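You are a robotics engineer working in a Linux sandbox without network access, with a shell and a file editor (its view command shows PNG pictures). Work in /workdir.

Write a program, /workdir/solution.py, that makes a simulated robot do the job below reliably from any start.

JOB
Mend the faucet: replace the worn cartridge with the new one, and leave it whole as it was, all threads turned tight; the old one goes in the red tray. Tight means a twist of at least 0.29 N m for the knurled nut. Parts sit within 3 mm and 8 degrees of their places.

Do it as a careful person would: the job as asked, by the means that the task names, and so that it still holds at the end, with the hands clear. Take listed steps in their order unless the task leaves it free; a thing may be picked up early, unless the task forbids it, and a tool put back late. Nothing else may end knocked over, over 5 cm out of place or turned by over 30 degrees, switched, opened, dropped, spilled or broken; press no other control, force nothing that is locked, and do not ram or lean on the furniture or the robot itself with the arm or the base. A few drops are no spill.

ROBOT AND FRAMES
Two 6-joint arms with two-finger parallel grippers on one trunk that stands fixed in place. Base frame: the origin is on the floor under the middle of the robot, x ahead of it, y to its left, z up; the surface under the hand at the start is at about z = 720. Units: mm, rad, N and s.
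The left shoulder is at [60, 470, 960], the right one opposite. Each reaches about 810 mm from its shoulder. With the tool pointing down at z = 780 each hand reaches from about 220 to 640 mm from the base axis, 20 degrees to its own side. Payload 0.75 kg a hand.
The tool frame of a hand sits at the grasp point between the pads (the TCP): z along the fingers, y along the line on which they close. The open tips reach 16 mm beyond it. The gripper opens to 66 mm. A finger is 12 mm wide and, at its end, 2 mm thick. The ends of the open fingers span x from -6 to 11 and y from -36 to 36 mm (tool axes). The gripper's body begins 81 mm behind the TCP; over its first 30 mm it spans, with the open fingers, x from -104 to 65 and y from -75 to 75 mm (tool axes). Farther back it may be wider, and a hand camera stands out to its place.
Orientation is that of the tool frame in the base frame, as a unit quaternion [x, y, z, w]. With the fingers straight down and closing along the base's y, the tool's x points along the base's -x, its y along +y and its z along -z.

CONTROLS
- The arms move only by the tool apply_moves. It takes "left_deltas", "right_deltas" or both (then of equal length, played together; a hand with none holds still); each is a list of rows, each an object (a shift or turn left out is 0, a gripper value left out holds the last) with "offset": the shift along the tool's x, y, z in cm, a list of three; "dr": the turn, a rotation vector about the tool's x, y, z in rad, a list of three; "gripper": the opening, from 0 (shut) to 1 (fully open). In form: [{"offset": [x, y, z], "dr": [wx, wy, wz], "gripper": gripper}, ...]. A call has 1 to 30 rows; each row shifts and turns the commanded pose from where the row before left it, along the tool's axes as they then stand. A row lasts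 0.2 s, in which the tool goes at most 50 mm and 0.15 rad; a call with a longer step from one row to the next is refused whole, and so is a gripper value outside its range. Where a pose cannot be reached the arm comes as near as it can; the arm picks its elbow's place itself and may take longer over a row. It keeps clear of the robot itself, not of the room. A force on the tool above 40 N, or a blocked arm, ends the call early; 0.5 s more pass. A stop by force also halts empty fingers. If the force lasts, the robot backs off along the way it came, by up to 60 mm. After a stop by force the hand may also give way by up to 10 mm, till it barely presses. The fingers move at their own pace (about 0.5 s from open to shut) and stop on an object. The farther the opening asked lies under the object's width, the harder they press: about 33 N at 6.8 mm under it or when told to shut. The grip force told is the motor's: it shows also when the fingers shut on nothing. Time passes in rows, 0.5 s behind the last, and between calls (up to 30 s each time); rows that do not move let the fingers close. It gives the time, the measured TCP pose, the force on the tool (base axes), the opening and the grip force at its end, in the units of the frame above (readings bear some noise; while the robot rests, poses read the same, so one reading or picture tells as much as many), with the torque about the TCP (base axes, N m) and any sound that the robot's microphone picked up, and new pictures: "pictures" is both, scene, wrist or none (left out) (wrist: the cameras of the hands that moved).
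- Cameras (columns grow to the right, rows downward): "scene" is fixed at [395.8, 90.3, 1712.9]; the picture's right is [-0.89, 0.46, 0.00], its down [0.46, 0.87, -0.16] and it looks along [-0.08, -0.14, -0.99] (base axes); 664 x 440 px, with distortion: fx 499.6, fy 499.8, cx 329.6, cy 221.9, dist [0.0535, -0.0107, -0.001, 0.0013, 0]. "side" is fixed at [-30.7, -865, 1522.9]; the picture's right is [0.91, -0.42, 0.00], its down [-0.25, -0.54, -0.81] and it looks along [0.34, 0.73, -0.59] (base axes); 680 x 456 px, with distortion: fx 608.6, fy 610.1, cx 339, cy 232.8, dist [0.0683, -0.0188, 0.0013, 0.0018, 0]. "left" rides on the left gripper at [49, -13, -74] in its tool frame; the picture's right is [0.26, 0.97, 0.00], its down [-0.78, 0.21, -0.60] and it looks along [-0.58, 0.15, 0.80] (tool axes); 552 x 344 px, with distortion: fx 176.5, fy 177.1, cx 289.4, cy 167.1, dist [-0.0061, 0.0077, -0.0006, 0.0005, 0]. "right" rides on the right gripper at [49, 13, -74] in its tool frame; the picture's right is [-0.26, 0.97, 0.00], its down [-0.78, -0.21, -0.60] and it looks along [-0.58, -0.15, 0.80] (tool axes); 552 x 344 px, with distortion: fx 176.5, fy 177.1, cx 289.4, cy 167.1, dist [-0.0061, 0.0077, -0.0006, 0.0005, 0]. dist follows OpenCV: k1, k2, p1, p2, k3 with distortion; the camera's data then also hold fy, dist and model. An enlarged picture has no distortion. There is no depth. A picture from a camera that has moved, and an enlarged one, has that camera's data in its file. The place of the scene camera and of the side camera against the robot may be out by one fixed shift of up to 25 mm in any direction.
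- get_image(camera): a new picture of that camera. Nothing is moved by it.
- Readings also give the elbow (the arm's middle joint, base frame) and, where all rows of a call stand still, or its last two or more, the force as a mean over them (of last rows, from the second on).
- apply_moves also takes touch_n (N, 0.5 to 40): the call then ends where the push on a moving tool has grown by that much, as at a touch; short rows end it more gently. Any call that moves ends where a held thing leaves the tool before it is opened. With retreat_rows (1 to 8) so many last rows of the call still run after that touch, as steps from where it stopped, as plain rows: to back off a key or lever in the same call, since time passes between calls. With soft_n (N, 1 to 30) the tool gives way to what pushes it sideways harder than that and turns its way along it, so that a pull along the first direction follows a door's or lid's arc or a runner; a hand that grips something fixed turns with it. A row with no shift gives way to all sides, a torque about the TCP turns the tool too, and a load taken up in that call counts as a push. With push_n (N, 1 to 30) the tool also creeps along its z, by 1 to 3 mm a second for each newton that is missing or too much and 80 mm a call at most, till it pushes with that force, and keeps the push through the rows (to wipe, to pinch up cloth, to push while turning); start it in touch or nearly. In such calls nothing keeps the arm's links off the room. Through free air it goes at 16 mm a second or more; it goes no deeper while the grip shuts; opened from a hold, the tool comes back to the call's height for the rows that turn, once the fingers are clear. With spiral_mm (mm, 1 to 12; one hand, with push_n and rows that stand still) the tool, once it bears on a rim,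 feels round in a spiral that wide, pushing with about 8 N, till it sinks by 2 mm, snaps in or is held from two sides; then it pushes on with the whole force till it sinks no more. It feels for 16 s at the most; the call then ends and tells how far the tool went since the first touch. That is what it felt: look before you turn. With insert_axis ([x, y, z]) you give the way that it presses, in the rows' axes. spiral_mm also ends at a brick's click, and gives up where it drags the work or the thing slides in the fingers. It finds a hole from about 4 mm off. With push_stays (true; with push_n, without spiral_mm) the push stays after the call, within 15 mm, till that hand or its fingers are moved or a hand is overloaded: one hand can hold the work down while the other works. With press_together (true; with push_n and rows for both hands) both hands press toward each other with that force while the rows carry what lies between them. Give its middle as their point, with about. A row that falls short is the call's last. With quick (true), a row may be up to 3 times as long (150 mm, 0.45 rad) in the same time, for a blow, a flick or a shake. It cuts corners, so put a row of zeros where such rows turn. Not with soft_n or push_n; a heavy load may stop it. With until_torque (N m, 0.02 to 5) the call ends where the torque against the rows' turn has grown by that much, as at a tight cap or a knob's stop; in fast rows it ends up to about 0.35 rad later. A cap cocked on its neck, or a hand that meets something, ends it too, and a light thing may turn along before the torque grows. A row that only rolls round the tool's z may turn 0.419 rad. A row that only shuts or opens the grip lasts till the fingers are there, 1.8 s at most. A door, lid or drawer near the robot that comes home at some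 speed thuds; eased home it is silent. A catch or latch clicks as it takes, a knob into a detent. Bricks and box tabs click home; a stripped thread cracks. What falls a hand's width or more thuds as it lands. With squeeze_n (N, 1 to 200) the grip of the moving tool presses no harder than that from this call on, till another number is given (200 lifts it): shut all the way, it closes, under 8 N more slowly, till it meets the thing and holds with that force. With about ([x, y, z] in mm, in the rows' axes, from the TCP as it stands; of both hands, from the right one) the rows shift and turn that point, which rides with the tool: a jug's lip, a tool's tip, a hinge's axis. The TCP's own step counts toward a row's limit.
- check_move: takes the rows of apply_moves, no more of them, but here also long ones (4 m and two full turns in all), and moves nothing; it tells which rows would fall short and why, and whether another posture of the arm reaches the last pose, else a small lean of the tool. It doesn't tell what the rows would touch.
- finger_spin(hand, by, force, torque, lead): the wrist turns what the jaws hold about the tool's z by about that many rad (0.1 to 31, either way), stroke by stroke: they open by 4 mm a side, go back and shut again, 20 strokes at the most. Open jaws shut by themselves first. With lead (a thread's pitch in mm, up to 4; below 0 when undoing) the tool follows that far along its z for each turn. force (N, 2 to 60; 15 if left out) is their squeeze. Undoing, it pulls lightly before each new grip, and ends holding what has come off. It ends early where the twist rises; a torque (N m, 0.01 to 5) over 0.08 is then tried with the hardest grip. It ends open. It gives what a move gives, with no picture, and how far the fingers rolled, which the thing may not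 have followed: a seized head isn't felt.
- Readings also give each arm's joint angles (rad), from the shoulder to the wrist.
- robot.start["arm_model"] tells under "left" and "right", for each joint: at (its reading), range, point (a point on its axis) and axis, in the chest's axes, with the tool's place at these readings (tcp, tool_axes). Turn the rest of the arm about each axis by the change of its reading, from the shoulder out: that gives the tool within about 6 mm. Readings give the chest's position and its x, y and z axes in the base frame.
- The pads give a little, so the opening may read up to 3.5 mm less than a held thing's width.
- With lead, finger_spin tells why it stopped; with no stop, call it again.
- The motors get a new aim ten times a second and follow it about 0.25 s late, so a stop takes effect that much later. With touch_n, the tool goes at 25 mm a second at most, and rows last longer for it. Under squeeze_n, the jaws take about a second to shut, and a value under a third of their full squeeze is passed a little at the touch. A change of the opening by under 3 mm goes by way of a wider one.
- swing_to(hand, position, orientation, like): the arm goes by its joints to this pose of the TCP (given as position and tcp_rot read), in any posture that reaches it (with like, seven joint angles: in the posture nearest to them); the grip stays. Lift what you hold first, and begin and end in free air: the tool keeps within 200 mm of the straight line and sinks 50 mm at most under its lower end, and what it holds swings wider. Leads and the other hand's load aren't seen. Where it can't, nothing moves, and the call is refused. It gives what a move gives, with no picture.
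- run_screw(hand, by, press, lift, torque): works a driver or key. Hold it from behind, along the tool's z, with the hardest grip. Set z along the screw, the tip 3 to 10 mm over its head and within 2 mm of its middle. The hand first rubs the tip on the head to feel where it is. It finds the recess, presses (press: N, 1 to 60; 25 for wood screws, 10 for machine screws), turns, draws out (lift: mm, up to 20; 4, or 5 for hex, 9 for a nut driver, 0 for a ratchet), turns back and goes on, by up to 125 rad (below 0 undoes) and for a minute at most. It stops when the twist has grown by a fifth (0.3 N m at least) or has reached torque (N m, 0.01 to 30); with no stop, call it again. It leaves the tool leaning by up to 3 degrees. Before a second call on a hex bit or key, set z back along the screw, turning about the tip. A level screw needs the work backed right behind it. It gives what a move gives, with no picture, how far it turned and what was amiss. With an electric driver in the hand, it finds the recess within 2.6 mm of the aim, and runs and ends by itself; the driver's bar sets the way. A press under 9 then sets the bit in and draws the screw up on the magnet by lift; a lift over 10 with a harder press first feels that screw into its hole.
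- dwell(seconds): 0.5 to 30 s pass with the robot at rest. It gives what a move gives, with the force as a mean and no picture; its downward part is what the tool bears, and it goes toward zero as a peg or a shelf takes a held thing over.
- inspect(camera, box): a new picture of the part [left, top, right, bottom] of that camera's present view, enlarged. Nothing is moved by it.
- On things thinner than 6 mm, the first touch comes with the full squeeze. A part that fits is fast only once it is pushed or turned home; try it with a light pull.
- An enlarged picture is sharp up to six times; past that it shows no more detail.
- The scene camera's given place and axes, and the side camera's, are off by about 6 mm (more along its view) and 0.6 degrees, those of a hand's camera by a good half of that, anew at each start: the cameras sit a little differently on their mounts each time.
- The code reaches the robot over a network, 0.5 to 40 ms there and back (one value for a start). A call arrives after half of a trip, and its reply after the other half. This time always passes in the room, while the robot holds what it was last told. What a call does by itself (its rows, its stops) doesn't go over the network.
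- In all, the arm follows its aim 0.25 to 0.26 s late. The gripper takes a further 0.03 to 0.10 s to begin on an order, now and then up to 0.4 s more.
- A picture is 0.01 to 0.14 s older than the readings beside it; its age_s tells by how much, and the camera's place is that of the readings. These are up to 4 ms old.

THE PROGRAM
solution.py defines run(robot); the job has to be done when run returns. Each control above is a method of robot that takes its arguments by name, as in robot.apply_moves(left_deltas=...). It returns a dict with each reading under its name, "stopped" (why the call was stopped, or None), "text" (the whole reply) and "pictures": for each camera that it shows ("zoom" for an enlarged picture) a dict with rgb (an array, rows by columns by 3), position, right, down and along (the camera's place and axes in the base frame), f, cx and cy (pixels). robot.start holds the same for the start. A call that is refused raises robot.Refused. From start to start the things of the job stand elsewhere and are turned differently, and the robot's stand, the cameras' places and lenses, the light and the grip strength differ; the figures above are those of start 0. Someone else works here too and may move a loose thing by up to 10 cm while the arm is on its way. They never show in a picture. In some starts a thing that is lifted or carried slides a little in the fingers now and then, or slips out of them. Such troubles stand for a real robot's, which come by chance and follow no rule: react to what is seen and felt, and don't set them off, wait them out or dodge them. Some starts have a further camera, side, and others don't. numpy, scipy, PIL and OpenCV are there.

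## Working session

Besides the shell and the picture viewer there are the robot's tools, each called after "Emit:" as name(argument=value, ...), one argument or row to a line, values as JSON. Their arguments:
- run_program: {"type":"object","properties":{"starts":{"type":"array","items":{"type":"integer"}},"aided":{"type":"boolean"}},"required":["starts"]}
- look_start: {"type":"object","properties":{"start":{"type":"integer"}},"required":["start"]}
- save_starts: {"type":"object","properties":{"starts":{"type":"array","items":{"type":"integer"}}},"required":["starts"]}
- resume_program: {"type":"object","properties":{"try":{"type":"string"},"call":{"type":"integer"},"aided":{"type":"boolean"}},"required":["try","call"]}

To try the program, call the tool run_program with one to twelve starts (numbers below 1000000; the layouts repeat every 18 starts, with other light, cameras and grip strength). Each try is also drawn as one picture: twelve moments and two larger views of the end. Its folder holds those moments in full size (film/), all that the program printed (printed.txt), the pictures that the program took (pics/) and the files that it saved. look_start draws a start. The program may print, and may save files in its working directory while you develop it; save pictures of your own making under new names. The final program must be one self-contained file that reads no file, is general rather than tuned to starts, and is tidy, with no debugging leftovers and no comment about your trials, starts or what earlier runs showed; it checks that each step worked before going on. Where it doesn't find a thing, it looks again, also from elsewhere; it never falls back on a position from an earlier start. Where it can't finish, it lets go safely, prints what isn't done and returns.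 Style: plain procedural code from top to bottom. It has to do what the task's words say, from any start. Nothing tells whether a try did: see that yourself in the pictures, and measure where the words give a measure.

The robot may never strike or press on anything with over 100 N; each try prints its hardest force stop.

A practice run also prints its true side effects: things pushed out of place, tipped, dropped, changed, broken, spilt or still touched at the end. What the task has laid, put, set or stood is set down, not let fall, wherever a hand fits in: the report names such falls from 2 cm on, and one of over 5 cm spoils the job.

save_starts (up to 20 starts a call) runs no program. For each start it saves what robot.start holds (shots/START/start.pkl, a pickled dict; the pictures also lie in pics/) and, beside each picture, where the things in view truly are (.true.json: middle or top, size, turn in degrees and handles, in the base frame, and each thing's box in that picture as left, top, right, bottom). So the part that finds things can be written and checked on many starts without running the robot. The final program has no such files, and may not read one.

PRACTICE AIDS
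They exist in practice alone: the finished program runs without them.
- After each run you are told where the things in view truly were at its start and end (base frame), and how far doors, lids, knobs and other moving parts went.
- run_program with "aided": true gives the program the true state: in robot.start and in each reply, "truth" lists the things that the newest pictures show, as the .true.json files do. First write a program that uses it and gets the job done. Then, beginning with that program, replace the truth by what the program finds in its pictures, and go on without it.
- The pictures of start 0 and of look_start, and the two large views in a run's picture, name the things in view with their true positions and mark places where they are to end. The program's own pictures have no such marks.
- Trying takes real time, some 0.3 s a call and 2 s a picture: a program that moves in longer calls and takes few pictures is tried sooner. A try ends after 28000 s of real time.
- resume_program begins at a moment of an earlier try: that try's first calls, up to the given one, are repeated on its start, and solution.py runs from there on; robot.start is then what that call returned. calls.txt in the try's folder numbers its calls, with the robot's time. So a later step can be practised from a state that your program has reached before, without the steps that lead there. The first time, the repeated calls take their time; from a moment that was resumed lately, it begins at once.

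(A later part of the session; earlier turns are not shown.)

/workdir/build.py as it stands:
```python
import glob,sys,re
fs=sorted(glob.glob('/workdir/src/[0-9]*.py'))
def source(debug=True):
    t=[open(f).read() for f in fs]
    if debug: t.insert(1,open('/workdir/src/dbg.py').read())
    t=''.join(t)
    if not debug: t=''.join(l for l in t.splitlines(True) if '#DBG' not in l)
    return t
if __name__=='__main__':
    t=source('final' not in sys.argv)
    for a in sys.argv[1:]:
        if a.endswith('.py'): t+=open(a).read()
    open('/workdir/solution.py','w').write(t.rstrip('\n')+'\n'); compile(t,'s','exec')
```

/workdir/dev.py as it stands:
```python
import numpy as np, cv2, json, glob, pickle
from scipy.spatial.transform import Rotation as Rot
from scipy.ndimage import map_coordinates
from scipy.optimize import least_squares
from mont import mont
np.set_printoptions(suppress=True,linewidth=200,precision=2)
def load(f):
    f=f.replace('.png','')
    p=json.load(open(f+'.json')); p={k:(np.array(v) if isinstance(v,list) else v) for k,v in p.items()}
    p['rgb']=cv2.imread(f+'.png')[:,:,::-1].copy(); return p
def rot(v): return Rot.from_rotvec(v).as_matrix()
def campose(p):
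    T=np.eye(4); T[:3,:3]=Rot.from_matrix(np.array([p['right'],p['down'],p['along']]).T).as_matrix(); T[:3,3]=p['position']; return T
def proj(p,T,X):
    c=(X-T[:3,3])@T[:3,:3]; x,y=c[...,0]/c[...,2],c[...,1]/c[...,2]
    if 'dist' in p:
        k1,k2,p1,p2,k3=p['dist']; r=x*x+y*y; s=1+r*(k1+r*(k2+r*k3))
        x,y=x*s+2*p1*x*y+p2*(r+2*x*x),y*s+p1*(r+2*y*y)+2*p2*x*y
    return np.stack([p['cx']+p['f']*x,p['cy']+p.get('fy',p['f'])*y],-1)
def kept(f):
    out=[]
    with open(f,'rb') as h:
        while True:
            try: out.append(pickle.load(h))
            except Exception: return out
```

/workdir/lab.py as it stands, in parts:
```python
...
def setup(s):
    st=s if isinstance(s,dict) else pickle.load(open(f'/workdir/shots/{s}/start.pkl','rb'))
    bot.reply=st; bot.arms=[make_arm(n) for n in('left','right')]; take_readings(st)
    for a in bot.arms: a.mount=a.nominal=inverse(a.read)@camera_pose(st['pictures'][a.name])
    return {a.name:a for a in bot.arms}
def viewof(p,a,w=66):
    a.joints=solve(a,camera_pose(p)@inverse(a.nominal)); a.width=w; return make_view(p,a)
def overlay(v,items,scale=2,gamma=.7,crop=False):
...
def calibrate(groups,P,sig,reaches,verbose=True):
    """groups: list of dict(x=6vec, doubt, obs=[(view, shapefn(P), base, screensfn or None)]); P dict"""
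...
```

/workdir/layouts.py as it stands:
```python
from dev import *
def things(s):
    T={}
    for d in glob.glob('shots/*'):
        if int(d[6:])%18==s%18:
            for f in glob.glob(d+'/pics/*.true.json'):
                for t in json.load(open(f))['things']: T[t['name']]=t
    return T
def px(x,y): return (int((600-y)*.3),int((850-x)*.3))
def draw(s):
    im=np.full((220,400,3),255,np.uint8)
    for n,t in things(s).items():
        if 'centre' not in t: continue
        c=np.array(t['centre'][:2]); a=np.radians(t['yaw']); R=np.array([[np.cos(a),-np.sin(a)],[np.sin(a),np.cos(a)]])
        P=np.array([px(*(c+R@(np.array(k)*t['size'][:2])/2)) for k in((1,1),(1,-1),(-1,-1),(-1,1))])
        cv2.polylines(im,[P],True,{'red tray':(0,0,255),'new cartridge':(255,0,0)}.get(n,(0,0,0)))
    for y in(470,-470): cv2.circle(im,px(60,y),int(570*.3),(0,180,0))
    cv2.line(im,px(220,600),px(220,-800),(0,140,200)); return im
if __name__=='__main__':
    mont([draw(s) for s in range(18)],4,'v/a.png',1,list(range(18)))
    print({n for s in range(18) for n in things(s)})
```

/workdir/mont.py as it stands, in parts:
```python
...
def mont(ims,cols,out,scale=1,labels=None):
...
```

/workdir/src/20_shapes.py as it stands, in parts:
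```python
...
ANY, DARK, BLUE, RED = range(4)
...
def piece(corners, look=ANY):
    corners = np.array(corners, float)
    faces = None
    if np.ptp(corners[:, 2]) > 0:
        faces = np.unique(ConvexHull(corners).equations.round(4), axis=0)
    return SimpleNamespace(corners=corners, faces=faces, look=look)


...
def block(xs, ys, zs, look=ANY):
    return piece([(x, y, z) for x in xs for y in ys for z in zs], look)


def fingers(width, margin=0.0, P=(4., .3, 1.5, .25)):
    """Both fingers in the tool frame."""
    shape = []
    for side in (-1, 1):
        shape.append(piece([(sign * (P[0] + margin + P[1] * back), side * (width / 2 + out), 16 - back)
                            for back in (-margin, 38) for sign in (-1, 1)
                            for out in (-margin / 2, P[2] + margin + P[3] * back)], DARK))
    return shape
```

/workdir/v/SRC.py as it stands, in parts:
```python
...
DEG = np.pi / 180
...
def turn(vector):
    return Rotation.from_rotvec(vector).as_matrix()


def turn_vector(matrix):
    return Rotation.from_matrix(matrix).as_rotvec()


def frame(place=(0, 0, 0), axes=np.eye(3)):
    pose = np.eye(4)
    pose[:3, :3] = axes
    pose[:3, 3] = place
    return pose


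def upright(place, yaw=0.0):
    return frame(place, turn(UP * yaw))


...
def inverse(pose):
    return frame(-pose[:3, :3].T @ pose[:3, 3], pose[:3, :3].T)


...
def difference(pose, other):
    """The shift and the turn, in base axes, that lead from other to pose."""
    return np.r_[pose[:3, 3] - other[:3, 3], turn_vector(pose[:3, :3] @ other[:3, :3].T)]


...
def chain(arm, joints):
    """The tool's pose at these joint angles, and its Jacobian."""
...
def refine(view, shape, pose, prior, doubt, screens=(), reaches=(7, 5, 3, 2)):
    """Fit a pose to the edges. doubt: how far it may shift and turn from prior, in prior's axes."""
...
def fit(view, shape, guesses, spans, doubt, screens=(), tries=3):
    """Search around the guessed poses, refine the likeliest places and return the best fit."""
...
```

View /workdir/v/a.png

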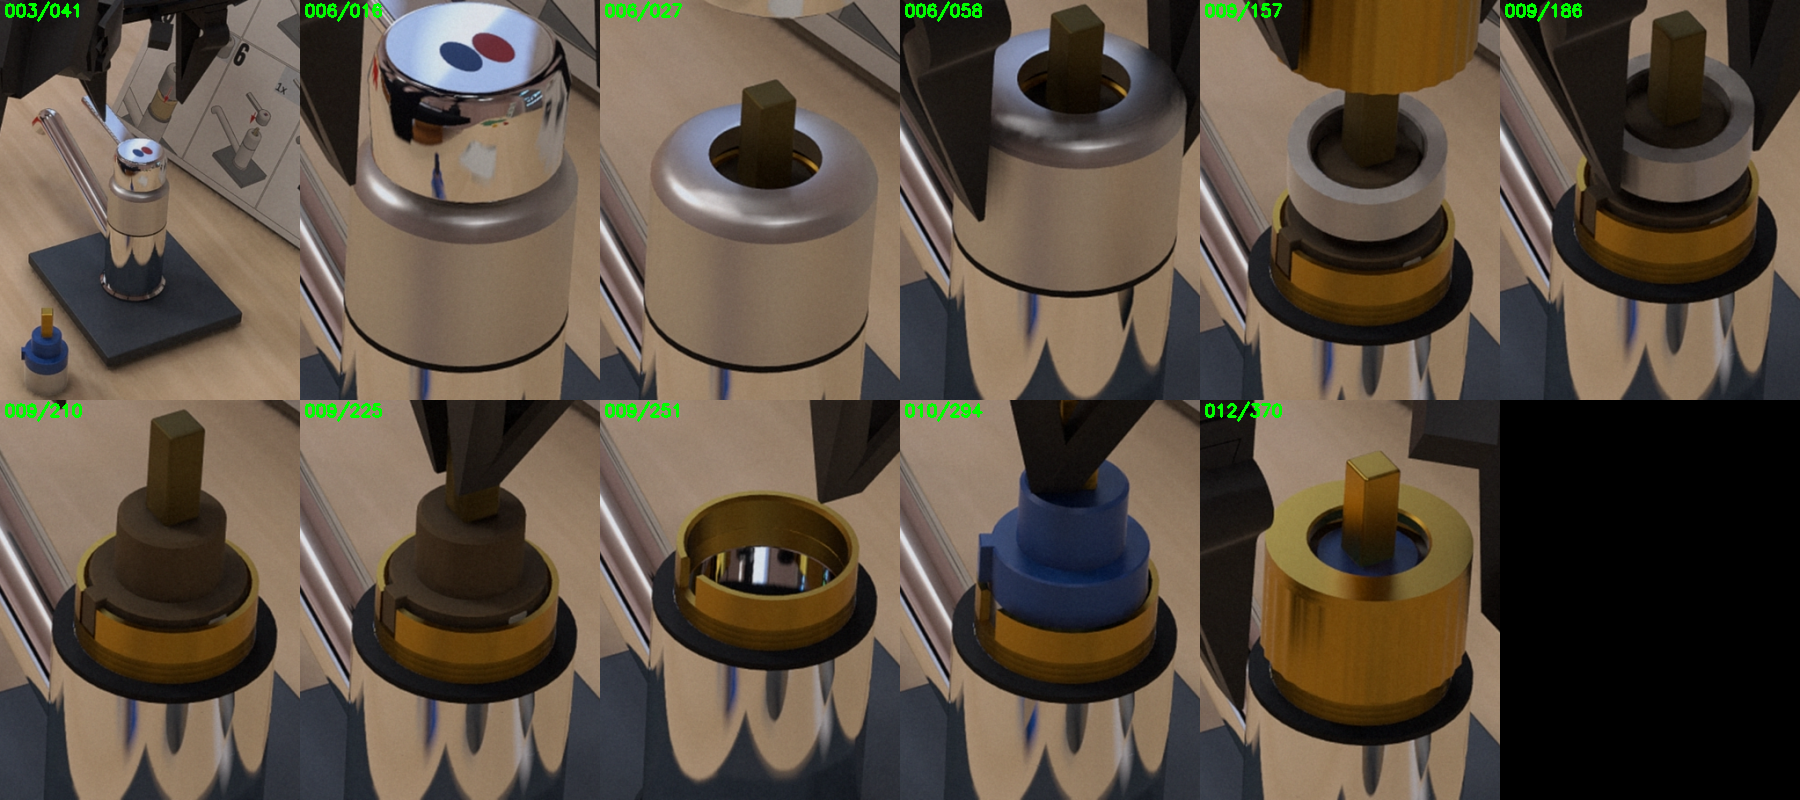

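```bash
cd /workdir && python3 - <<'E'
t=open('src/20_shapes.py').read()
i=t.index('def fingers')
t=t[:i]+'''def fingers(width, margin=0.0, reach=62.0):
    """Both fingers in the tool frame, from their tips back as far as reach."""
    shape = [piece([(3.0 + sign * (4.9 + margin + 0.195 * back), side * (width / 2 + out), 16.7 - back)
                    for back in (-margin, reach) for sign in (-1, 1)
                    for out in (-margin / 2, 1.7 + margin + 0.436 * back)], DARK) for side in (-1, 1)]
    return shape + [block((-20, 9 + margin + 0.2 * reach), (-90, 90), (15.7 - reach, 17.7 - reach), None)]


'''
open('src/20_shapes.py','w').write(t)
E
cat > shapes.py <<'E'
from lab import *
import functools
R=round_piece
P=dict(px=65,py=75,fr=29,fz=12,wr=24.5,cr=20.2,cz=100,br=18.3,
  kr=17.5,kz=36,kb=24,nr=12,nz=50,sw=4.2,sz=76,lr=20.5,lw=3,lz=26,
  rr=17,rh=12,ri=13,ub=22.3,ur=22.5,uh=28,ui=13,uz=0,
  dr=24.5,d1=33,d2r=23.8,d3r=21.5,dh=39,di=12,
  hr=22,h1=22,h2r=21.3,h3r=19,hh=26,or_=4.5,ox=5,oy=0,oz=26.3,hz=0,Sn=90,Sr=102,Sh=127)
def base(P): return [block((-P['px'],P['px']),(-P['py'],P['py']),(0,10),DARK),R([(P['fr'],P['fz'])]),R([(24,10),(24,85)],None),R([(P['wr'],85.2),(P['wr'],86)],DARK),
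    piece([(x,y,z+dz) for x in(-14,14) for y,z in((20,55),(190,85)) for dz in(-16,16)],None)]
def collar(P): return [R([(P['cr'],86),(P['cr'],P['cz'])],None),R([(P['cr'],P['cz'])]),R([(P['br'],P['cz'])])]
def stem(P): return [block((-P['sw'],P['sw']),(-P['sw'],P['sw']),(50,P['sz']))]
def cart(P): return [R([(P['kr'],0),(P['kr'],P['kz'])]),R([(P['kr'],P['kb'])]),R([(P['nr'],P['kz']),(P['nr'],P['nz'])],None),block((-P['lr'],-16),(-P['lw'],P['lw']),(P['lz'],P['kz'])),R([(P['kr'],P['kz'])]),R([(P['nr'],P['nz'])])]+stem(P)
def ring(P): return [R([(P['rr'],0),(P['rr'],P['rh'])]),R([(P['rr'],P['rh'])]),R([(P['ri'],P['rh'])])]
def nut(P): return [R([(P['ub'],P['uz']),(P['ur'],P['uh'])]),R([(P['ur'],P['uh'])]),R([(P['ui'],P['uh'])])]
def dome(P): return [R([(P['dr'],0),(P['dr'],P['d1']),(P['d2r'],36),(P['d3r'],38),(P['di'],P['dh'])]),R([(P['di'],P['dh'])])]
def handle(P): return [R([(P['hr'],P['hz']),(P['hr'],P['h1']),(P['h2r'],P['hh']-1.5),(P['h3r'],P['hh'])]),R([(P['or_'],P['oz'])],RED,(P['ox'],P['oy'])),R([(P['or_'],P['oz'])],BLUE,(-P['ox'],P['oy'])),
    piece([(x,y,z+dz) for x in(-11,11) for y,z in((18,17),(89,31)) for dz in(-4,4)],None)]
def lift(sh,z): return [piece(p.corners+[0,0,z],p.look) for p in sh]
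@functools.cache
def stage(n):
    def f(P):
        s=base(P)
        if n<3: s+=collar(P)
        if 1<=n<5: s+=lift(stem(P)+([R([(P['nr'],34),(P['nr'],P['nz'])],None),R([(P['kr'],34),(P['kr'],P['kz'])],None)] if n<3 else []),66)
        if n==2: s+=lift(ring(P),P['Sr'])
        if n==3: s+=lift(nut(P),P['Sn'])
        if n>=4: s+=lift(dome(P),86)
        if n==5: s+=lift(handle(P),P['Sh'])
        return s
    return f
def calmount(a,shots):
    X=[]
    for x in shots:
        if x[0]=='fingers' and x[1]==a.name and x[5]>30:
            v=viewof(x[2],a,x[5]); v.screens=[]; r=fit(v,fingers(x[5],0,38),[v.tool],(10,10,10),[3,3,3,.001,.001,.001],tries=2); X.append(inverse(r.pose)@v.pose)
    a.mount=X[0]; return (X[0]-X[1])[:3,3]
E
cat > c2.py <<'E'
from shapes import *
A=setup(0); a=A['right']; print(calmount(a,kept('runs/016_start0/shots.pkl')))
old={'006':{9:(5,66),18:(5,66),23:(5,42),52:(4,66),60:(4,48)},'007':{87:(3,66),95:(3,66)},'009':{179:(2,66),180:(2,66),187:(2,34),188:(2,34),211:(1,66),212:(1,66),216:(1,66),217:(1,66),252:(0,66),253:(0,66)}}
G=[];ims=[]
for d in old:
    for n,(st,w) in old[d].items():
        v=viewof(load(f'runs/{d}_start0/pics/{n:03d}_zoom'),a,w)
        g=frame([447,-87,850],turn(-np.array([1.6,-1,-3.3])*DEG))@frame([0,0,-127]); t=time.time()
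        r=fit(v,stage(st)(P),[g],(7,7,5),[10,10,10,.05,.05,.05]); print(n,r.quality,r.pose[:3,3],turn_vector(r.pose[:3,:3])/DEG,time.time()-t); v.maps=None
        ims.append(overlay(v,[r],1)); G.append((v,st,r.pose))
pickle.dump(G,open('v/old.pkl','wb'))
mont(ims[::2],3,'v/a.png')
E
python3 c2.py
```

```text
[ 0.17  0.04 -0.37]
9 0.5694645828861241 [445.63 -91.87 720.97] [-0.72  0.43  3.38] 0.26858043670654297
18 0.40232989007335335 [446.6  -91.33 722.15] [-0.88  1.16  3.23] 0.2340562343597412
23 0.49529582928836696 [446.48 -94.48 722.92] [-3.15  0.74  2.92] 0.3205149173736572
52 0.7349181823655467 [446.21 -91.29 721.61] [-0.97  0.53  3.31] 0.2966132164001465
60 0.6576405889674367 [447.1  -89.81 720.52] [-0.9   0.38  4.26] 0.38144516944885254
87 0.7361413537051815 [444.96 -93.05 720.33] [-0.82  0.45  2.76] 0.41919779777526855
95 0.7199794883154794 [445.58 -92.96 719.78] [-1.65  0.52  4.95] 0.24148297309875488
179 0.5779405866476862 [445.13 -92.85 721.66] [-0.95  0.55  2.71] 0.5006179809570312
180 0.5715891887104585 [445.27 -92.76 721.97] [-1.72  0.55  2.63] 0.23985671997070312
187 0.5851056967008197 [445.48 -92.93 721.76] [-1.38  0.48  2.78] 0.24978399276733398
188 0.6175102807585431 [445.49 -92.02 721.89] [-0.85  0.5   2.81] 0.3014810085296631
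211 0.7315917656309084 [445.13 -92.98 720.96] [-0.91  0.53  2.72] 0.21494698524475098
212 0.8212984769318898 [445.23 -93.17 721.12] [-0.97  0.52  2.68] 0.1662759780883789
216 0.6768454666438986 [445.07 -95.58 721.6 ] [-1.53  0.08  2.09] 0.22105622291564941
217 0.8243090557869153 [444.97 -95.62 721.75] [-1.53  0.06  2.06] 0.16967511177062988
252 0.6258344299064951 [445.88 -96.25 719.22] [-1.84 -0.18  2.92] 0.18327617645263672
253 0.696112373611681 [444.7  -95.29 721.64] [-1.47  0.2   2.75] 0.15417814254760742
```

View /workdir/v/a.png

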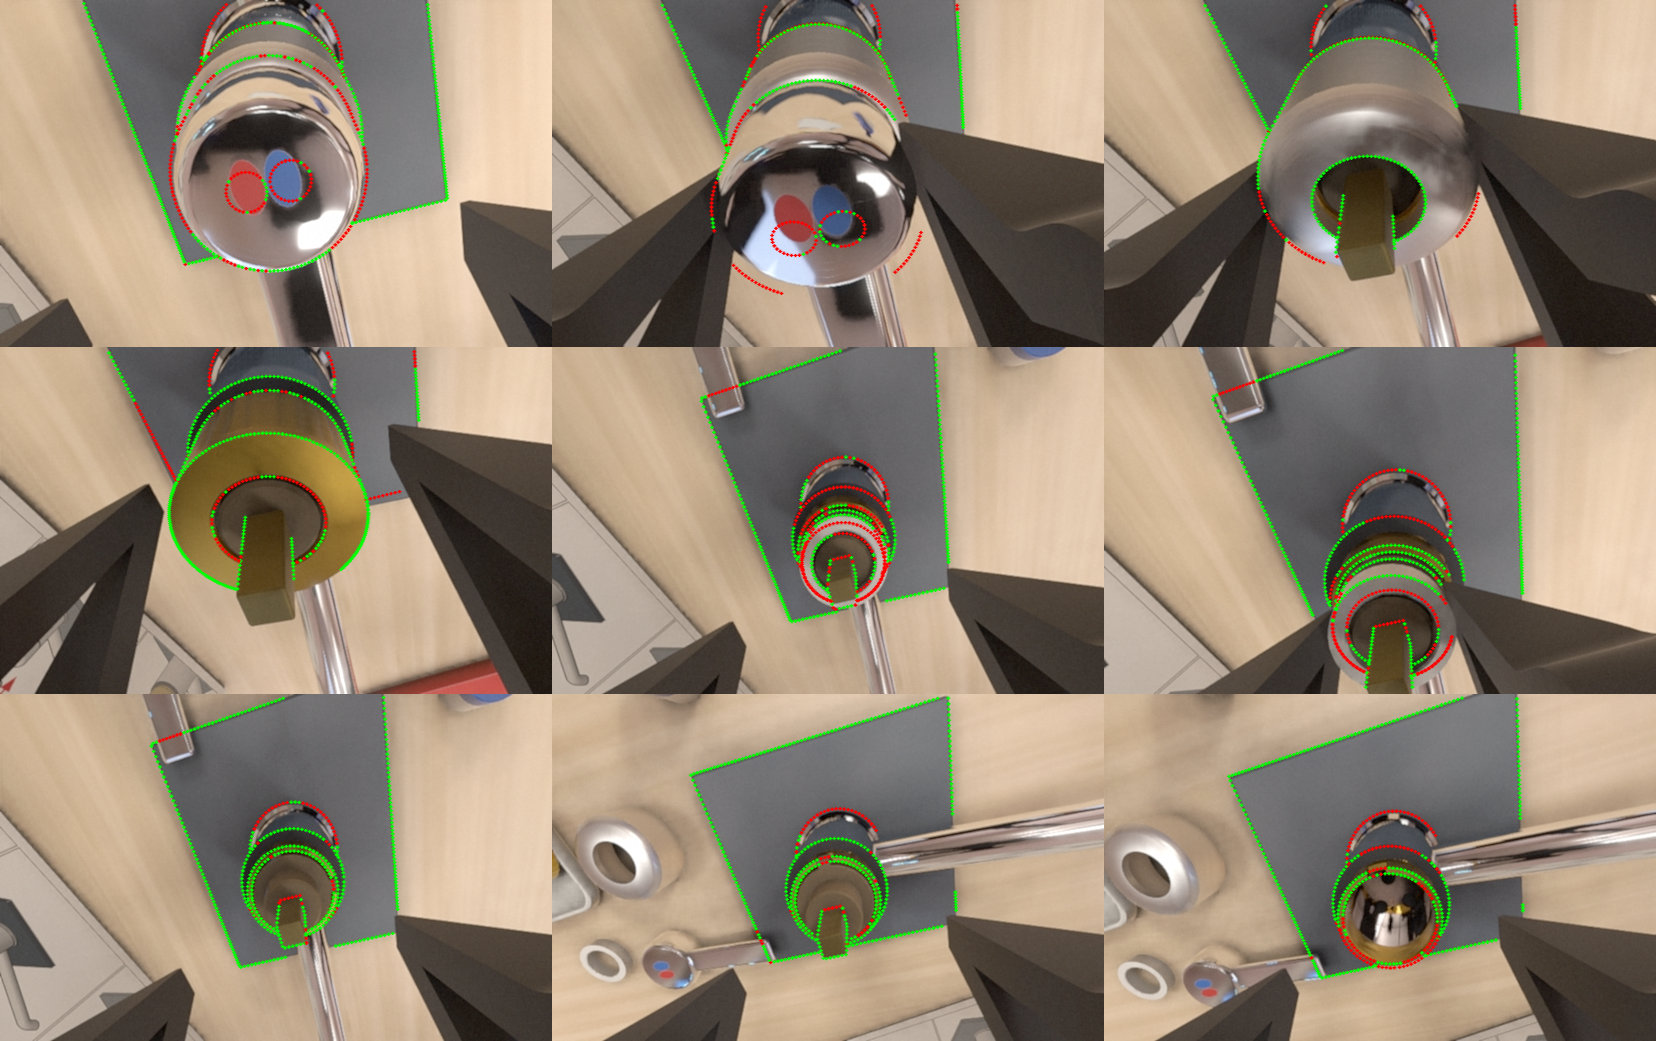

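```bash
cd /workdir && sed -i "s/R(\[(P\['or_'\],P\['oz'\])\],RED,(P\['ox'\],P\['oy'\])),R(\[(P\['or_'\],P\['oz'\])\],BLUE,(-P\['ox'\],P\['oy'\]))/*[piece(R([(1,P['oz'])]).corners*[P['or_'],P['ob'],1]+[s*P['ox'],P['oy'],0],l) for s,l in((1,RED),(-1,BLUE))]/; s/hr=22,h1=22,h2r=21.3,h3r=19,hh=26,or_=4.5,ox=5/hr=21.5,h1=22,h2r=20.5,h3r=18.5,hh=26,or_=3.6,ob=6,ox=4/; s/fr=29,fz=12/fr=28,fz=12/; s/rh=12,/rh=14,/; s/d2r=23.8,d3r=21.5/d2r=23.3,d3r=20/;s/ui=13,/ui=13.5,/" shapes.py
cat > c3.py <<'E'
from shapes import *
from layouts import things
G=[];ims=[]
for s in(0,1,5,9,11,16):
    A=setup(s); S=kept(f'runs/016_start{s}/shots.pkl'); F=things(s)['dome cover']['centre']; done=0
    for x in S:
        if x[0]!='faucet': continue
        a=A[x[1]]
        if not done: done=1; print(s,calmount(a,S))
        v=viewof(x[2],a); sh=stage(5)(P); pl=sh[:1]+[piece(p.corners,None) for p in sh[1:]]
        r=fit(v,pl,[upright([F[0],F[1],720],y*DEG) for y in(-6,-3,0,3,6)],(24,24,10),[30,30,30,.05,.05,.1],tries=2)
        r2=refine(v,sh,r.pose,r.pose,[10,10,10,.05,.05,.05]); v.maps=None
        print(round(r.quality,2),round(r2.quality,2),r2.pose[:3,3],turn_vector(r2.pose[:3,:3])/DEG,difference(r2.pose,r.pose)*[1,1,1,57,57,57])
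        G.append((v,5,r2.pose,s)); ims.append(overlay(v,[r2],1))
pickle.dump(G,open('v/new.pkl','wb'))
mont(ims[::7],4,'v/a.png',.85)
E
python3 c2.py >/dev/null; python3 c3.py | awk 'NR<35'
cat > c4.py <<'E'
from shapes import *
O=pickle.load(open('v/old.pkl','rb'))+pickle.load(open('v/new.pkl','rb'))
G=[dict(x=np.zeros(6),doubt=[10,10,10,.05,.05,.05],obs=[(o[0],stage(o[1]),o[2])]) for o in O]
sig={k:1 for k in 'py fr fz wr cr cz br sw sz rr rh ri ub ur uh ui uz dr d1 d2r d3r dh di hr h1 h2r h3r hh or_ ob ox oy oz hz Sr'.split()}
P=calibrate(G,P,sig,[7,6,5,4,3,3,2,2])
pickle.dump((P,[(o[0],o[1],g['res'][0].pose,*o[3:]) for o,g in zip(O,G)]),open('v/cal.pkl','wb'))
mont([overlay(g['obs'][0][0],g['res'],1) for g in G[:17:2]+G[21:60:15]],3,'v/a.png')
E
time python3 c4.py
```

```text
0 [ 0.17  0.04 -0.37]
0.93 0.76 [441.72 -90.46 716.47] [-0.67  0.05  3.42] [-0.01  0.05 -0.18  0.04 -0.17  0.  ]
0.94 0.76 [441.18 -89.13 716.52] [-0.44  0.1   3.4 ] [-0.05 -0.01  0.13  0.31  0.33  0.09]
0.94 0.78 [440.59 -91.63 717.8 ] [-0.99 -0.21  3.26] [ 0.07  0.14 -0.13 -0.47 -1.01 -0.18]
0.95 0.76 [445.41 -93.28 720.3 ] [-0.56  0.29  3.36] [ 0.02  0.03 -0.2   0.37 -0.19  0.03]
0.95 0.75 [446.28 -92.88 721.4 ] [-1.17  0.09  3.05] [ 0.05  0.01 -0.01  0.18 -0.69 -0.  ]
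0.96 0.77 [445.79 -91.69 721.2 ] [-0.96  0.56  3.3 ] [ 0.01  0.01 -0.31  0.34  0.1   0.  ]
0.95 0.72 [443.93 -91.88 721.57] [-1.35  0.93  3.29] [-0.02  0.07 -0.11 -0.33  0.38 -0.02]
0.95 0.74 [446.74 -93.06 721.18] [-1.22  0.04  3.32] [ 0.04  0.   -0.14  0.18 -0.66 -0.01]
0.93 0.74 [445.16 -94.32 721.3 ] [-1.99  0.03  3.24] [ 0.02 -0.07 -0.36 -0.34 -0.51 -0.01]
0.95 0.73 [443.31 -93.1  720.81] [-2.03  0.72  3.32] [ 0.01  0.02 -0.38 -0.73  0.45  0.  ]
0.95 0.75 [446.86 -92.98 721.63] [-1.19  0.    3.33] [ 0.05  0.01 -0.03  0.21 -0.67 -0.02]
0.94 0.75 [442.92 -89.15 717.79] [-0.97 -0.05  3.46] [ 0.06  0.05 -0.15  0.06 -0.49 -0.01]
0.91 0.86 [438.47 -84.69 715.9 ] [-1.39  0.68  3.41] [-0.36 -0.29  0.6  -0.32  0.3  -0.03]
0.67 0.68 [438.7  -85.9  716.33] [-1.77  0.96  3.67] [-0.34 -0.28 -0.31 -0.6   0.34 -0.04]
0.92 0.86 [438.09 -84.44 716.03] [-1.33  0.74  3.49] [-0.41 -0.34  0.71 -0.37  0.34 -0.06]
1 [-0.04  0.07  0.01]
0.93 0.76 [455.28 -38.8  720.7 ] [ 0.03 -1.97 -1.15] [ 0.12  0.1  -0.37  0.5  -0.38  0.08]
0.94 0.79 [454.94 -38.49 721.43] [ 0.15 -2.02 -1.2 ] [ 0.09  0.1  -0.31  0.37 -0.24  0.04]
0.94 0.8 [454.91 -39.32 721.76] [-0.39 -2.28 -1.36] [ 0.25  0.21 -0.56  0.04 -1.39 -0.16]
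0.95 0.77 [450.8  -37.09 721.62] [-0.08 -2.06 -1.42] [ 0.11  0.06 -0.16  0.56 -0.7   0.03]
0.95 0.75 [448.88 -35.73 721.6 ] [-0.29 -1.95 -1.39] [ 0.06 -0.01 -0.09  0.51 -0.8   0.01]
0.96 0.77 [448.18 -36.5  721.04] [ 0.38 -1.29 -1.39] [ 0.04  0.04 -0.43  0.49  0.32  0.02]
0.95 0.71 [448.73 -37.05 721.55] [-0.05 -0.6  -1.38] [-0.02  0.02 -0.05 -0.09  0.38 -0.  ]
0.95 0.75 [448.73 -35.72 721.37] [-0.34 -1.95 -1.39] [ 0.07 -0.01 -0.14  0.54 -0.83  0.01]
0.95 0.73 [449.63 -35.83 720.32] [-1.08 -1.5  -1.38] [ 0.02  0.08 -0.3  -0.48 -0.76  0.05]
0.94 0.7 [449.51 -36.43 720.85] [-1.01 -0.55 -1.59] [ 0.01  0.   -0.29 -0.47  0.21  0.01]
0.95 0.76 [448.58 -35.64 721.43] [-0.31 -1.9  -1.42] [ 0.05  0.   -0.04  0.44 -0.7   0.  ]
0.94 0.76 [451.82 -36.85 721.45] [-0.14 -1.94 -0.9 ] [ 0.13  0.07 -0.32  0.34 -0.46  0.02]
0.89 0.91 [450.57 -37.89 727.44] [ 0.78 -0.09 -0.19] [-1.62 -1.15  3.68  0.29  0.19  0.09]
0.68 0.0 [448.77 -34.85 722.69] [-0.27 -0.09 -0.29] [0. 0. 0. 0. 0. 0.]
0.9 0.9 [450.3  -38.04 727.96] [ 0.78 -0.06 -0.18] [-1.78 -1.23  3.98  0.38  0.27  0.11]
5 [-0.05 -0.06  0.09]
0.93 0.81 [444.28 -83.84 719.11] [ 0.5  -0.28  0.76] [ 0.04  0.1  -0.17  0.54 -0.31  0.09]
7 0.76 | 6 0.809 | 5 0.821 | 4 0.827 | 3 0.832 | 3 0.834 | 2 0.837 | 2 0.837 | 
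 py=75.10(0.02), fr=28.09(0.02), fz=14.74(0.19), wr=24.75(0.02), cr=19.85(0.02), cz=100.32(0.09), br=18.22(0.02), sw=4.24(0.02), sz=76.01(0.12), rr=17.78(0.03), rh=12.15(0.18), ri=13.03(0.03), ub=22.46(0.05), ur=22.30(0.03), uh=27.58(0.14), ui=13.32(0.03), uz=0.80(0.33), dr=24.50(0.02), d1=34.05(0.15), d2r=23.51(0.11), d3r=20.00(1.00), dh=39.59(0.15), di=12.02(0.03), hr=21.10(0.03), h1=22.06(0.22), h2r=20.23(0.11), h3r=19.09(0.21), hh=26.34(0.25), or_=3.76(0.02), ob=6.09(0.03), ox=3.79(0.02), oy=-2.26(0.03), oz=28.90(0.15), hz=0.98(0.19), Sr=105.53(0.19)
real	0m28.705s
user	0m33.516s
sys	0m1.163s
```

View /workdir/v/a.png

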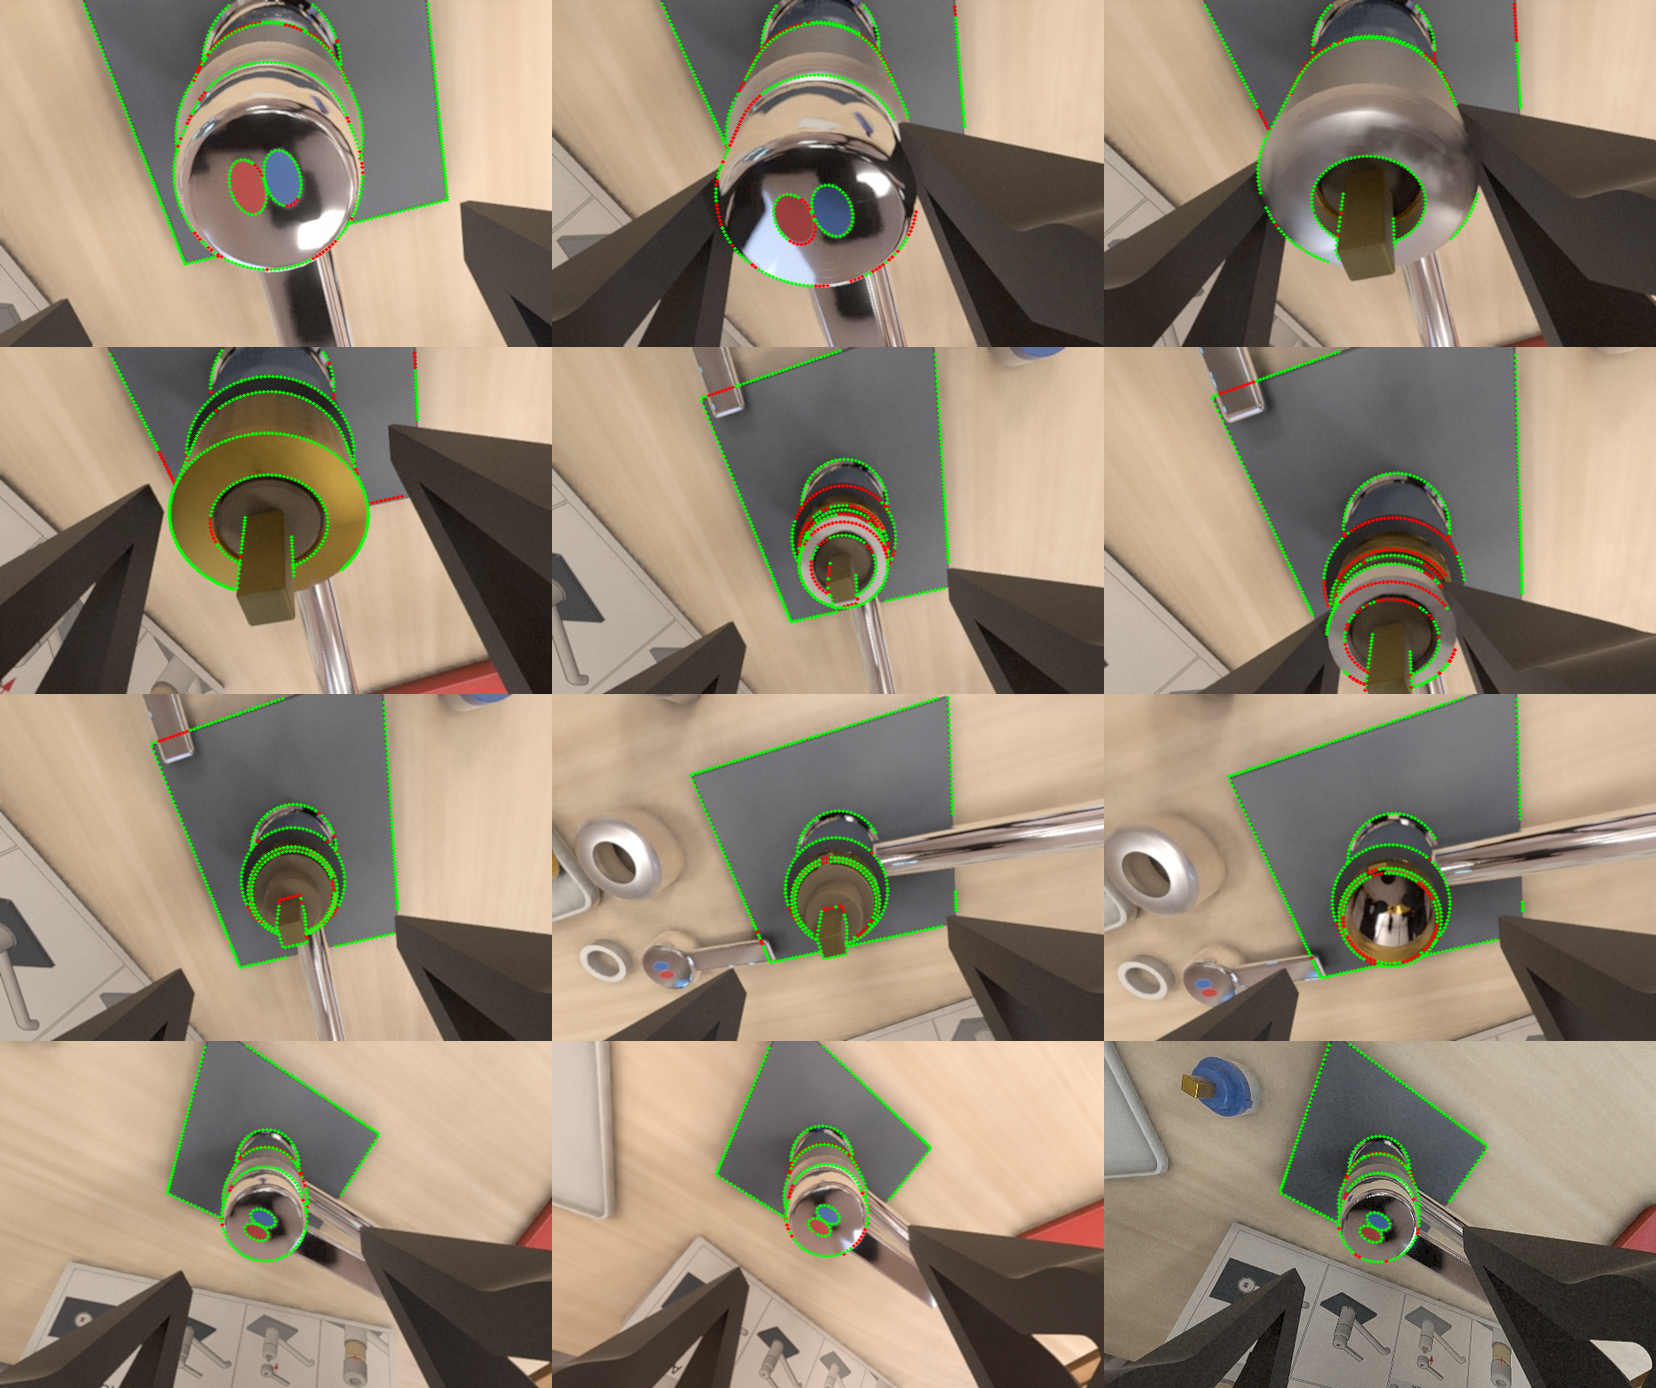

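```bash
cd /workdir && cat > c5.py <<'E'
from shapes import *
from layouts import things
P,O=pickle.load(open('v/cal.pkl','rb')); sh=stage(5)(P)
ex=lambda x:frame(x[:3],turn(x[3:]))
for s in(0,1,5,9,11,16):
    F=things(s)['dome cover']['centre']; F=upright([F[0],F[1],720]); D=[]
    for o in O:
        if len(o)>3 and o[3]==s:
            v=o[0]; r=refine(v,sh,o[2],o[2],[10,10,10,.05,.05,.05])
            if r.quality>.6: D.append((v,inverse(v.pose)@r.pose,np.linalg.cholesky(np.linalg.inv(np.linalg.inv(r.certainty+1e-6*np.eye(6))+np.diag([.01]*3+[1e-6]*3))).T,len(r.hits)))
    a=D[0][0].arm
    def res(x): return np.array([difference(chain(a,v.joints+x[:6])[0]@ex(x[6:12])@a.mount@C,F) for v,C,W,n in D])
    r=least_squares(lambda x:np.r_[np.concatenate([d[2]@e for d,e in zip(D,res(x))]),x/np.r_[[.05]*6,[.3]*3,[.004]*3]],np.zeros(12),loss='soft_l1',f_scale=3)
    print(s,r.x[:6]/DEG,r.x[6:9],r.x[9:]/DEG)
    if s in(0,1,11):
      for d,e in zip(D,res(r.x)): print('   ',d[3],e[:3],e[3:]/DEG)
    else: print((res(r.x)[:12]*[1,1,1,57,57,57]).std(0))
E
python3 c5.py
```

```text
0 [-0.01 -0.08  0.12  0.65 -0.79  3.09] [ 0.68  0.68 -0.02] [-0.2  -0.03  0.02]
    185 [-0.19  0.3  -2.22] [ 0.18 -0.15  0.16]
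    193 [-0.92  0.33 -2.43] [0.23 0.11 0.16]
    166 [-0.39 -0.21 -0.68] [ 0.07 -0.21  0.07]
    261 [-0.05 -0.18  0.68] [-0.13  0.01  0.17]
    309 [-0.03  0.51  1.24] [-0.06  0.01 -0.08]
    329 [-0.4   0.07  1.5 ] [0.11 0.72 0.11]
    300 [-0.22 -0.24  1.53] [-0.68  0.94  0.12]
    308 [0.36 0.37 1.19] [-0.08 -0.03  0.19]
    251 [ 0.4  -0.17  1.58] [-0.86 -0.2   0.12]
    254 [-0.4  -0.4   0.89] [-1.24  0.59  0.16]
    310 [0.4  0.49 1.58] [-0.07 -0.1   0.19]
    188 [ 0.89  0.13 -1.43] [ 0.39 -0.3   0.17]
    77 [ 1.47  0.63 -2.54] [0.13 0.21 0.03]
    35 [ 1.45 -3.48 -1.2 ] [-0.95  1.18 -0.05]
    78 [ 1.09  0.88 -2.46] [0.13 0.28 0.11]
1 [-0.58  0.2   0.09  1.3   0.15 -1.78] [-2.02 -2.3  -1.44] [-0.45  0.65 -0.01]
    180 [ 0.48  0.45 -2.45] [ 0.18 -0.25 -0.03]
    192 [ 1.08  0.36 -2.03] [ 0.09 -0.39  0.01]
    155 [-0.08  0.63 -0.55] [ 0.5  -0.24 -0.15]
    251 [-0.18 -0.12 -0.08] [ 0.2  -0.1  -0.04]
    304 [ 0.22 -0.09  0.49] [ 0.09 -0.12  0.  ]
    331 [-0.21  0.06  0.18] [ 0.21 -0.09 -0.08]
    286 [-0.21 -0.09  0.33] [ 0.15 -0.18 -0.11]
    307 [ 0.13 -0.05  0.3 ] [ 0.07 -0.1   0.01]
    267 [ 0.08  0.04 -0.7 ] [ 0.12 -0.02  0.05]
    248 [0.05 0.37 0.05] [-0.01  0.11 -0.09]
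    305 [-0.11  0.02  0.32] [ 0.06 -0.07 -0.01]
    164 [ 1.15  0.63 -1.68] [ 0.43 -0.3   0.03]
    53 [ 2.05  2.64 -4.12] [0.2  0.93 0.15]
    53 [ 1.7   2.46 -3.38] [0.17 0.93 0.15]
5 [-0.11  0.32 -0.35  0.03  0.34  0.6 ] [-0.43  0.46 -0.09] [-0.02  0.02  0.  ]
[0.49 0.4  1.15 0.27 0.23 0.11]
9 [-1.09  0.29 -0.23  1.11  2.19  1.19] [-2.76  1.3  -2.15] [-0.12  0.29  0.02]
[0.37 0.72 0.93 0.22 0.11 0.04]
11 [ 0.78  0.42  0.35 -2.26 -0.96  0.52] [-1.64 -2.23 -1.83] [0.06 0.81 0.01]
    178 [ 0.63  0.3  -2.24] [ 0.4  -0.17  0.21]
    190 [ 1.49 -0.03 -1.99] [ 0.28 -0.47  0.09]
    158 [ 0.6   0.58 -0.47] [ 0.9  -0.29  0.03]
    260 [ 0.28 -0.16 -0.15] [ 0.23 -0.08  0.06]
    309 [-0.26  0.1  -0.05] [0.1  0.02 0.13]
    344 [-0.03  0.05  0.13] [ 0.23 -0.25  0.11]
    288 [ 0.13  0.09 -0.19] [ 0.4  -0.25  0.16]
    310 [-0.31  0.31 -0.39] [ 0.1  -0.03  0.17]
    249 [-0.14 -0.    0.09] [0.24 0.08 0.17]
    258 [-0.05  0.16 -0.09] [ 0.35 -0.14  0.18]
    309 [-0.18  0.07 -0.14] [ 0.13 -0.05  0.14]
    162 [ 0.76  0.68 -1.67] [ 0.5  -0.31  0.19]
    56 [ 2.59  2.08 -3.38] [-0.64 -0.78 -0.17]
    52 [ 2.72  1.9  -3.73] [-0.92 -1.01 -0.25]
16 [-1.18  0.32 -0.99  3.82  0.55 -4.32] [-0.25  0.63 -0.2 ] [ 0.15 -0.11  0.02]
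[0.32 0.51 1.05 0.35 0.1  0.04]
```

```bash
cd /workdir && python3 - <<'E'
t=open('c5.py').read()
t=t[:t.index("    def res")]+'''    def sag(q,x):
        J=chain(a,q)[1]; return np.array([0,-J[2,1]/500*x[12],-J[2,2]/300*x[13],0,0,0])
    def res(x): return np.array([difference(frame(x[14:17],turn(x[17:20]))@chain(a,v.joints+x[:6]+sag(v.joints,x))[0]@ex(x[6:12])@a.mount@C,F) for v,C,W,n in D])
    for sg,sb in((1e-6,1e-3),(.02,1e-3),(.02,1)):
        sc=np.r_[[.05]*6,[3]*3,[.02]*3,sg,sg,[2*sb]*3,[.005*sb]*3]
        r=least_squares(lambda x:np.r_[np.concatenate([d[2]@e for d,e in zip(D,res(x*sc))]),x],np.zeros(20)); x=r.x*sc
        print(s,round(r.cost),x[:6]/DEG,x[6:9],x[9:12]/DEG,x[12:14]/DEG,x[14:17],x[17:]/DEG,(res(x)[:12]*[1,1,1,57,57,57]).std(0))
    if s in(0,1):
      for d,e in zip(D,res(x)): print('   ',d[3],e[:3],e[3:]/DEG)
'''
open('c5.py','w').write(t)
E
python3 c5.py
```

```text
0 482 [-0.01 -0.35  0.02  0.65 -0.56  2.69] [0.36 0.96 2.97] [-0.11  0.08  0.43] [0. 0.] [-0. -0. -0.] [ 0. -0. -0.] [0.5  0.29 1.67 0.39 0.34 0.07]
0 216 [-0.03 -3.5   2.86  0.66 -1.61  2.64] [-1.13  0.9   3.55] [-0.13  0.54  0.42] [ 2.22 -1.38] [-0. -0. -0.] [ 0. -0. -0.] [0.28 0.31 0.48 0.34 0.25 0.07]
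0 102 [ 0.47  1.11 -0.33  0.36 -2.16  2.59] [-1.19  0.82 -5.89] [-0.13  0.59  0.42] [-0.21  0.32] [-4.54  2.81  3.53] [ 0.29  0.21 -0.71] [0.33 0.32 0.84 0.18 0.1  0.08]
    185 [ 0.62  0.52 -1.94] [ 0.14 -0.09  0.05]
    193 [ 0.84  0.3  -1.83] [ 0.04 -0.22  0.04]
    166 [-0.05  0.86 -0.2 ] [ 0.4   0.06 -0.04]
    261 [ 0.24 -0.32 -0.1 ] [-0.14  0.04  0.04]
    309 [-0.24  0.21  0.07] [-0.06  0.04 -0.19]
    329 [-0.12 -0.29  0.41] [ 0.05 -0.   -0.03]
    300 [0.1  0.   0.35] [ 0.04 -0.01 -0.01]
    308 [0.15 0.01 0.03] [-0.08  0.    0.07]
    251 [ 0.03 -0.1   0.37] [-0.13 -0.02  0.  ]
    254 [-0.36 -0.02 -0.31] [-0.17  0.04  0.03]
    310 [0.14 0.09 0.51] [-0.07 -0.07  0.08]
    188 [ 0.45  0.16 -1.34] [ 0.38 -0.25  0.14]
    77 [ 0.7   1.14 -1.19] [0.12 0.3  0.03]
    35 [-0.35 -2.91  0.37] [-0.91  1.26  0.01]
    78 [ 0.43  1.31 -1.13] [0.11 0.37 0.1 ]
1 82 [-0.56  0.45  0.42  1.28 -0.31 -1.55] [-2.07 -2.42 -5.7 ] [-0.48  0.66 -0.25] [-0. -0.] [0. 0. 0.] [-0.  0.  0.] [0.42 0.3  0.9  0.15 0.12 0.06]
1 70 [-0.56  0.55  1.26  1.28 -0.13 -1.54] [-1.97 -2.38 -5.4 ] [-0.48  0.64 -0.25] [-0.   -1.09] [0. 0. 0.] [-0.  0.  0.] [0.44 0.31 0.91 0.15 0.12 0.06]
1 68 [-0.49  0.54  1.12  1.29 -0.2  -1.54] [-1.94 -2.38 -2.79] [-0.48  0.63 -0.25] [-0.01 -0.89] [-0.17 -0.97  2.93] [-0.05  0.04 -0.05] [0.42 0.29 0.88 0.15 0.12 0.06]
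    180 [ 0.59  0.57 -2.05] [ 0.08 -0.14 -0.  ]
    192 [ 1.15  0.47 -1.65] [-0.02 -0.26  0.03]
    155 [ 0.12  0.77 -0.05] [ 0.4  -0.16 -0.13]
    251 [-0.18 -0.12 -0.08] [ 0.09  0.02 -0.02]
    304 [ 0.21 -0.11  0.62] [ 0.01 -0.03  0.02]
    331 [-0.28 -0.01  0.22] [ 0.08  0.05 -0.06]
    286 [-0.19 -0.11  0.52] [-0.   -0.08 -0.09]
    307 [ 0.11 -0.09  0.39] [-0.02 -0.01  0.03]
    267 [ 0.07  0.01 -0.62] [0.01 0.04 0.07]
    248 [-0.04  0.25 -0.07] [-0.2   0.2  -0.07]
    305 [-0.12  0.    0.43] [-0.03  0.03  0.01]
    164 [ 0.78  0.17 -1.48] [ 0.3  -0.18  0.05]
    53 [ 1.29  1.75 -3.92] [0.03 1.09 0.17]
    53 [ 0.96  1.58 -3.16] [0.01 1.09 0.17]
5 242 [-0.1   0.37 -0.34  0.02  0.29  0.55] [-0.4   0.67 -0.75] [0.03 0.03 0.09] [0. 0.] [-0. -0.  0.] [ 0. -0. -0.] [0.45 0.36 1.12 0.25 0.24 0.11]
5 182 [-0.11 -1.15  1.07  0.02 -0.59  0.52] [-1.06  0.62 -2.66] [0.02 0.24 0.08] [ 1.11 -0.37] [-0. -0.  0.] [ 0.  0. -0.] [0.31 0.44 0.52 0.27 0.23 0.11]
5 104 [ 0.65  1.5  -0.92 -0.4  -0.8   0.59] [-1.1   0.61 -7.95] [0.02 0.27 0.09] [-0.39  0.66] [-4.6   3.46  3.24] [ 0.32  0.44 -0.7 ] [0.36 0.36 0.82 0.17 0.12 0.1 ]
9 158 [-1.06  0.6   0.52  1.09  1.28  1.07] [-2.7   1.42 -9.17] [-0.08  0.25  0.17] [-0. -0.] [ 0. -0.  0.] [0. 0. 0.] [0.22 0.67 0.75 0.22 0.13 0.04]
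9 156 [-1.07  0.56  0.7   1.09  1.58  1.08] [-2.7   1.42 -7.58] [-0.08  0.26  0.17] [ 0.03 -0.48] [ 0. -0.  0.] [0. 0. 0.] [0.23 0.69 0.76 0.22 0.13 0.04]
9 64 [-0.29  0.76  0.48  0.86  1.61  1.39] [-2.67  1.58 -6.89] [-0.09  0.26  0.22] [-0.14 -0.38] [-0.3  -0.77  2.75] [ 0.2   0.35 -0.07] [0.3  0.45 0.84 0.21 0.11 0.04]
11 126 [ 0.78  0.75  0.88 -2.29 -1.68  0.47] [-1.62 -2.44 -7.89] [0.01 0.8  0.07] [-0. -0.] [0. 0. 0.] [-0.  0.  0.] [0.58 0.25 0.68 0.21 0.14 0.05]
11 106 [ 0.79  1.5   1.17 -2.29 -1.07  0.46] [-1.36 -2.38 -6.62] [0.02 0.72 0.07] [-0.41 -1.08] [0. 0. 0.] [-0.  0.  0.] [0.62 0.29 0.96 0.18 0.1  0.05]
11 55 [ 0.31  0.3   1.79 -2.03 -1.11  0.36] [-1.18 -2.45 -1.84] [0.02 0.65 0.06] [ 0.28 -1.16] [ 1.46 -2.04  1.28] [-0.28 -0.22  0.2 ] [0.29 0.29 0.65 0.22 0.14 0.05]
16 47 [-1.05  0.3  -0.05  3.68 -0.38 -3.73] [-0.67  1.64 -4.83] [0.42 0.01 0.6 ] [0. 0.] [-0.  0. -0.] [-0. -0.  0.] [0.27 0.36 1.23 0.24 0.13 0.04]
16 30 [-1.05 -2.71  1.1   3.66 -1.05 -3.76] [-1.68  1.49 -1.96] [0.38 0.28 0.6 ] [1.74 0.21] [-0.  0. -0.] [-0. -0.  0.] [0.15 0.2  0.74 0.29 0.2  0.05]
16 23 [-0.99 -1.4   1.64  3.69 -1.37 -3.76] [-2.09  1.22 -3.83] [0.33 0.39 0.6 ] [ 1.18 -0.71] [-0.25  0.86  1.9 ] [-0.06 -0.06  0.07] [0.24 0.28 0.62 0.2  0.16 0.05]
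```

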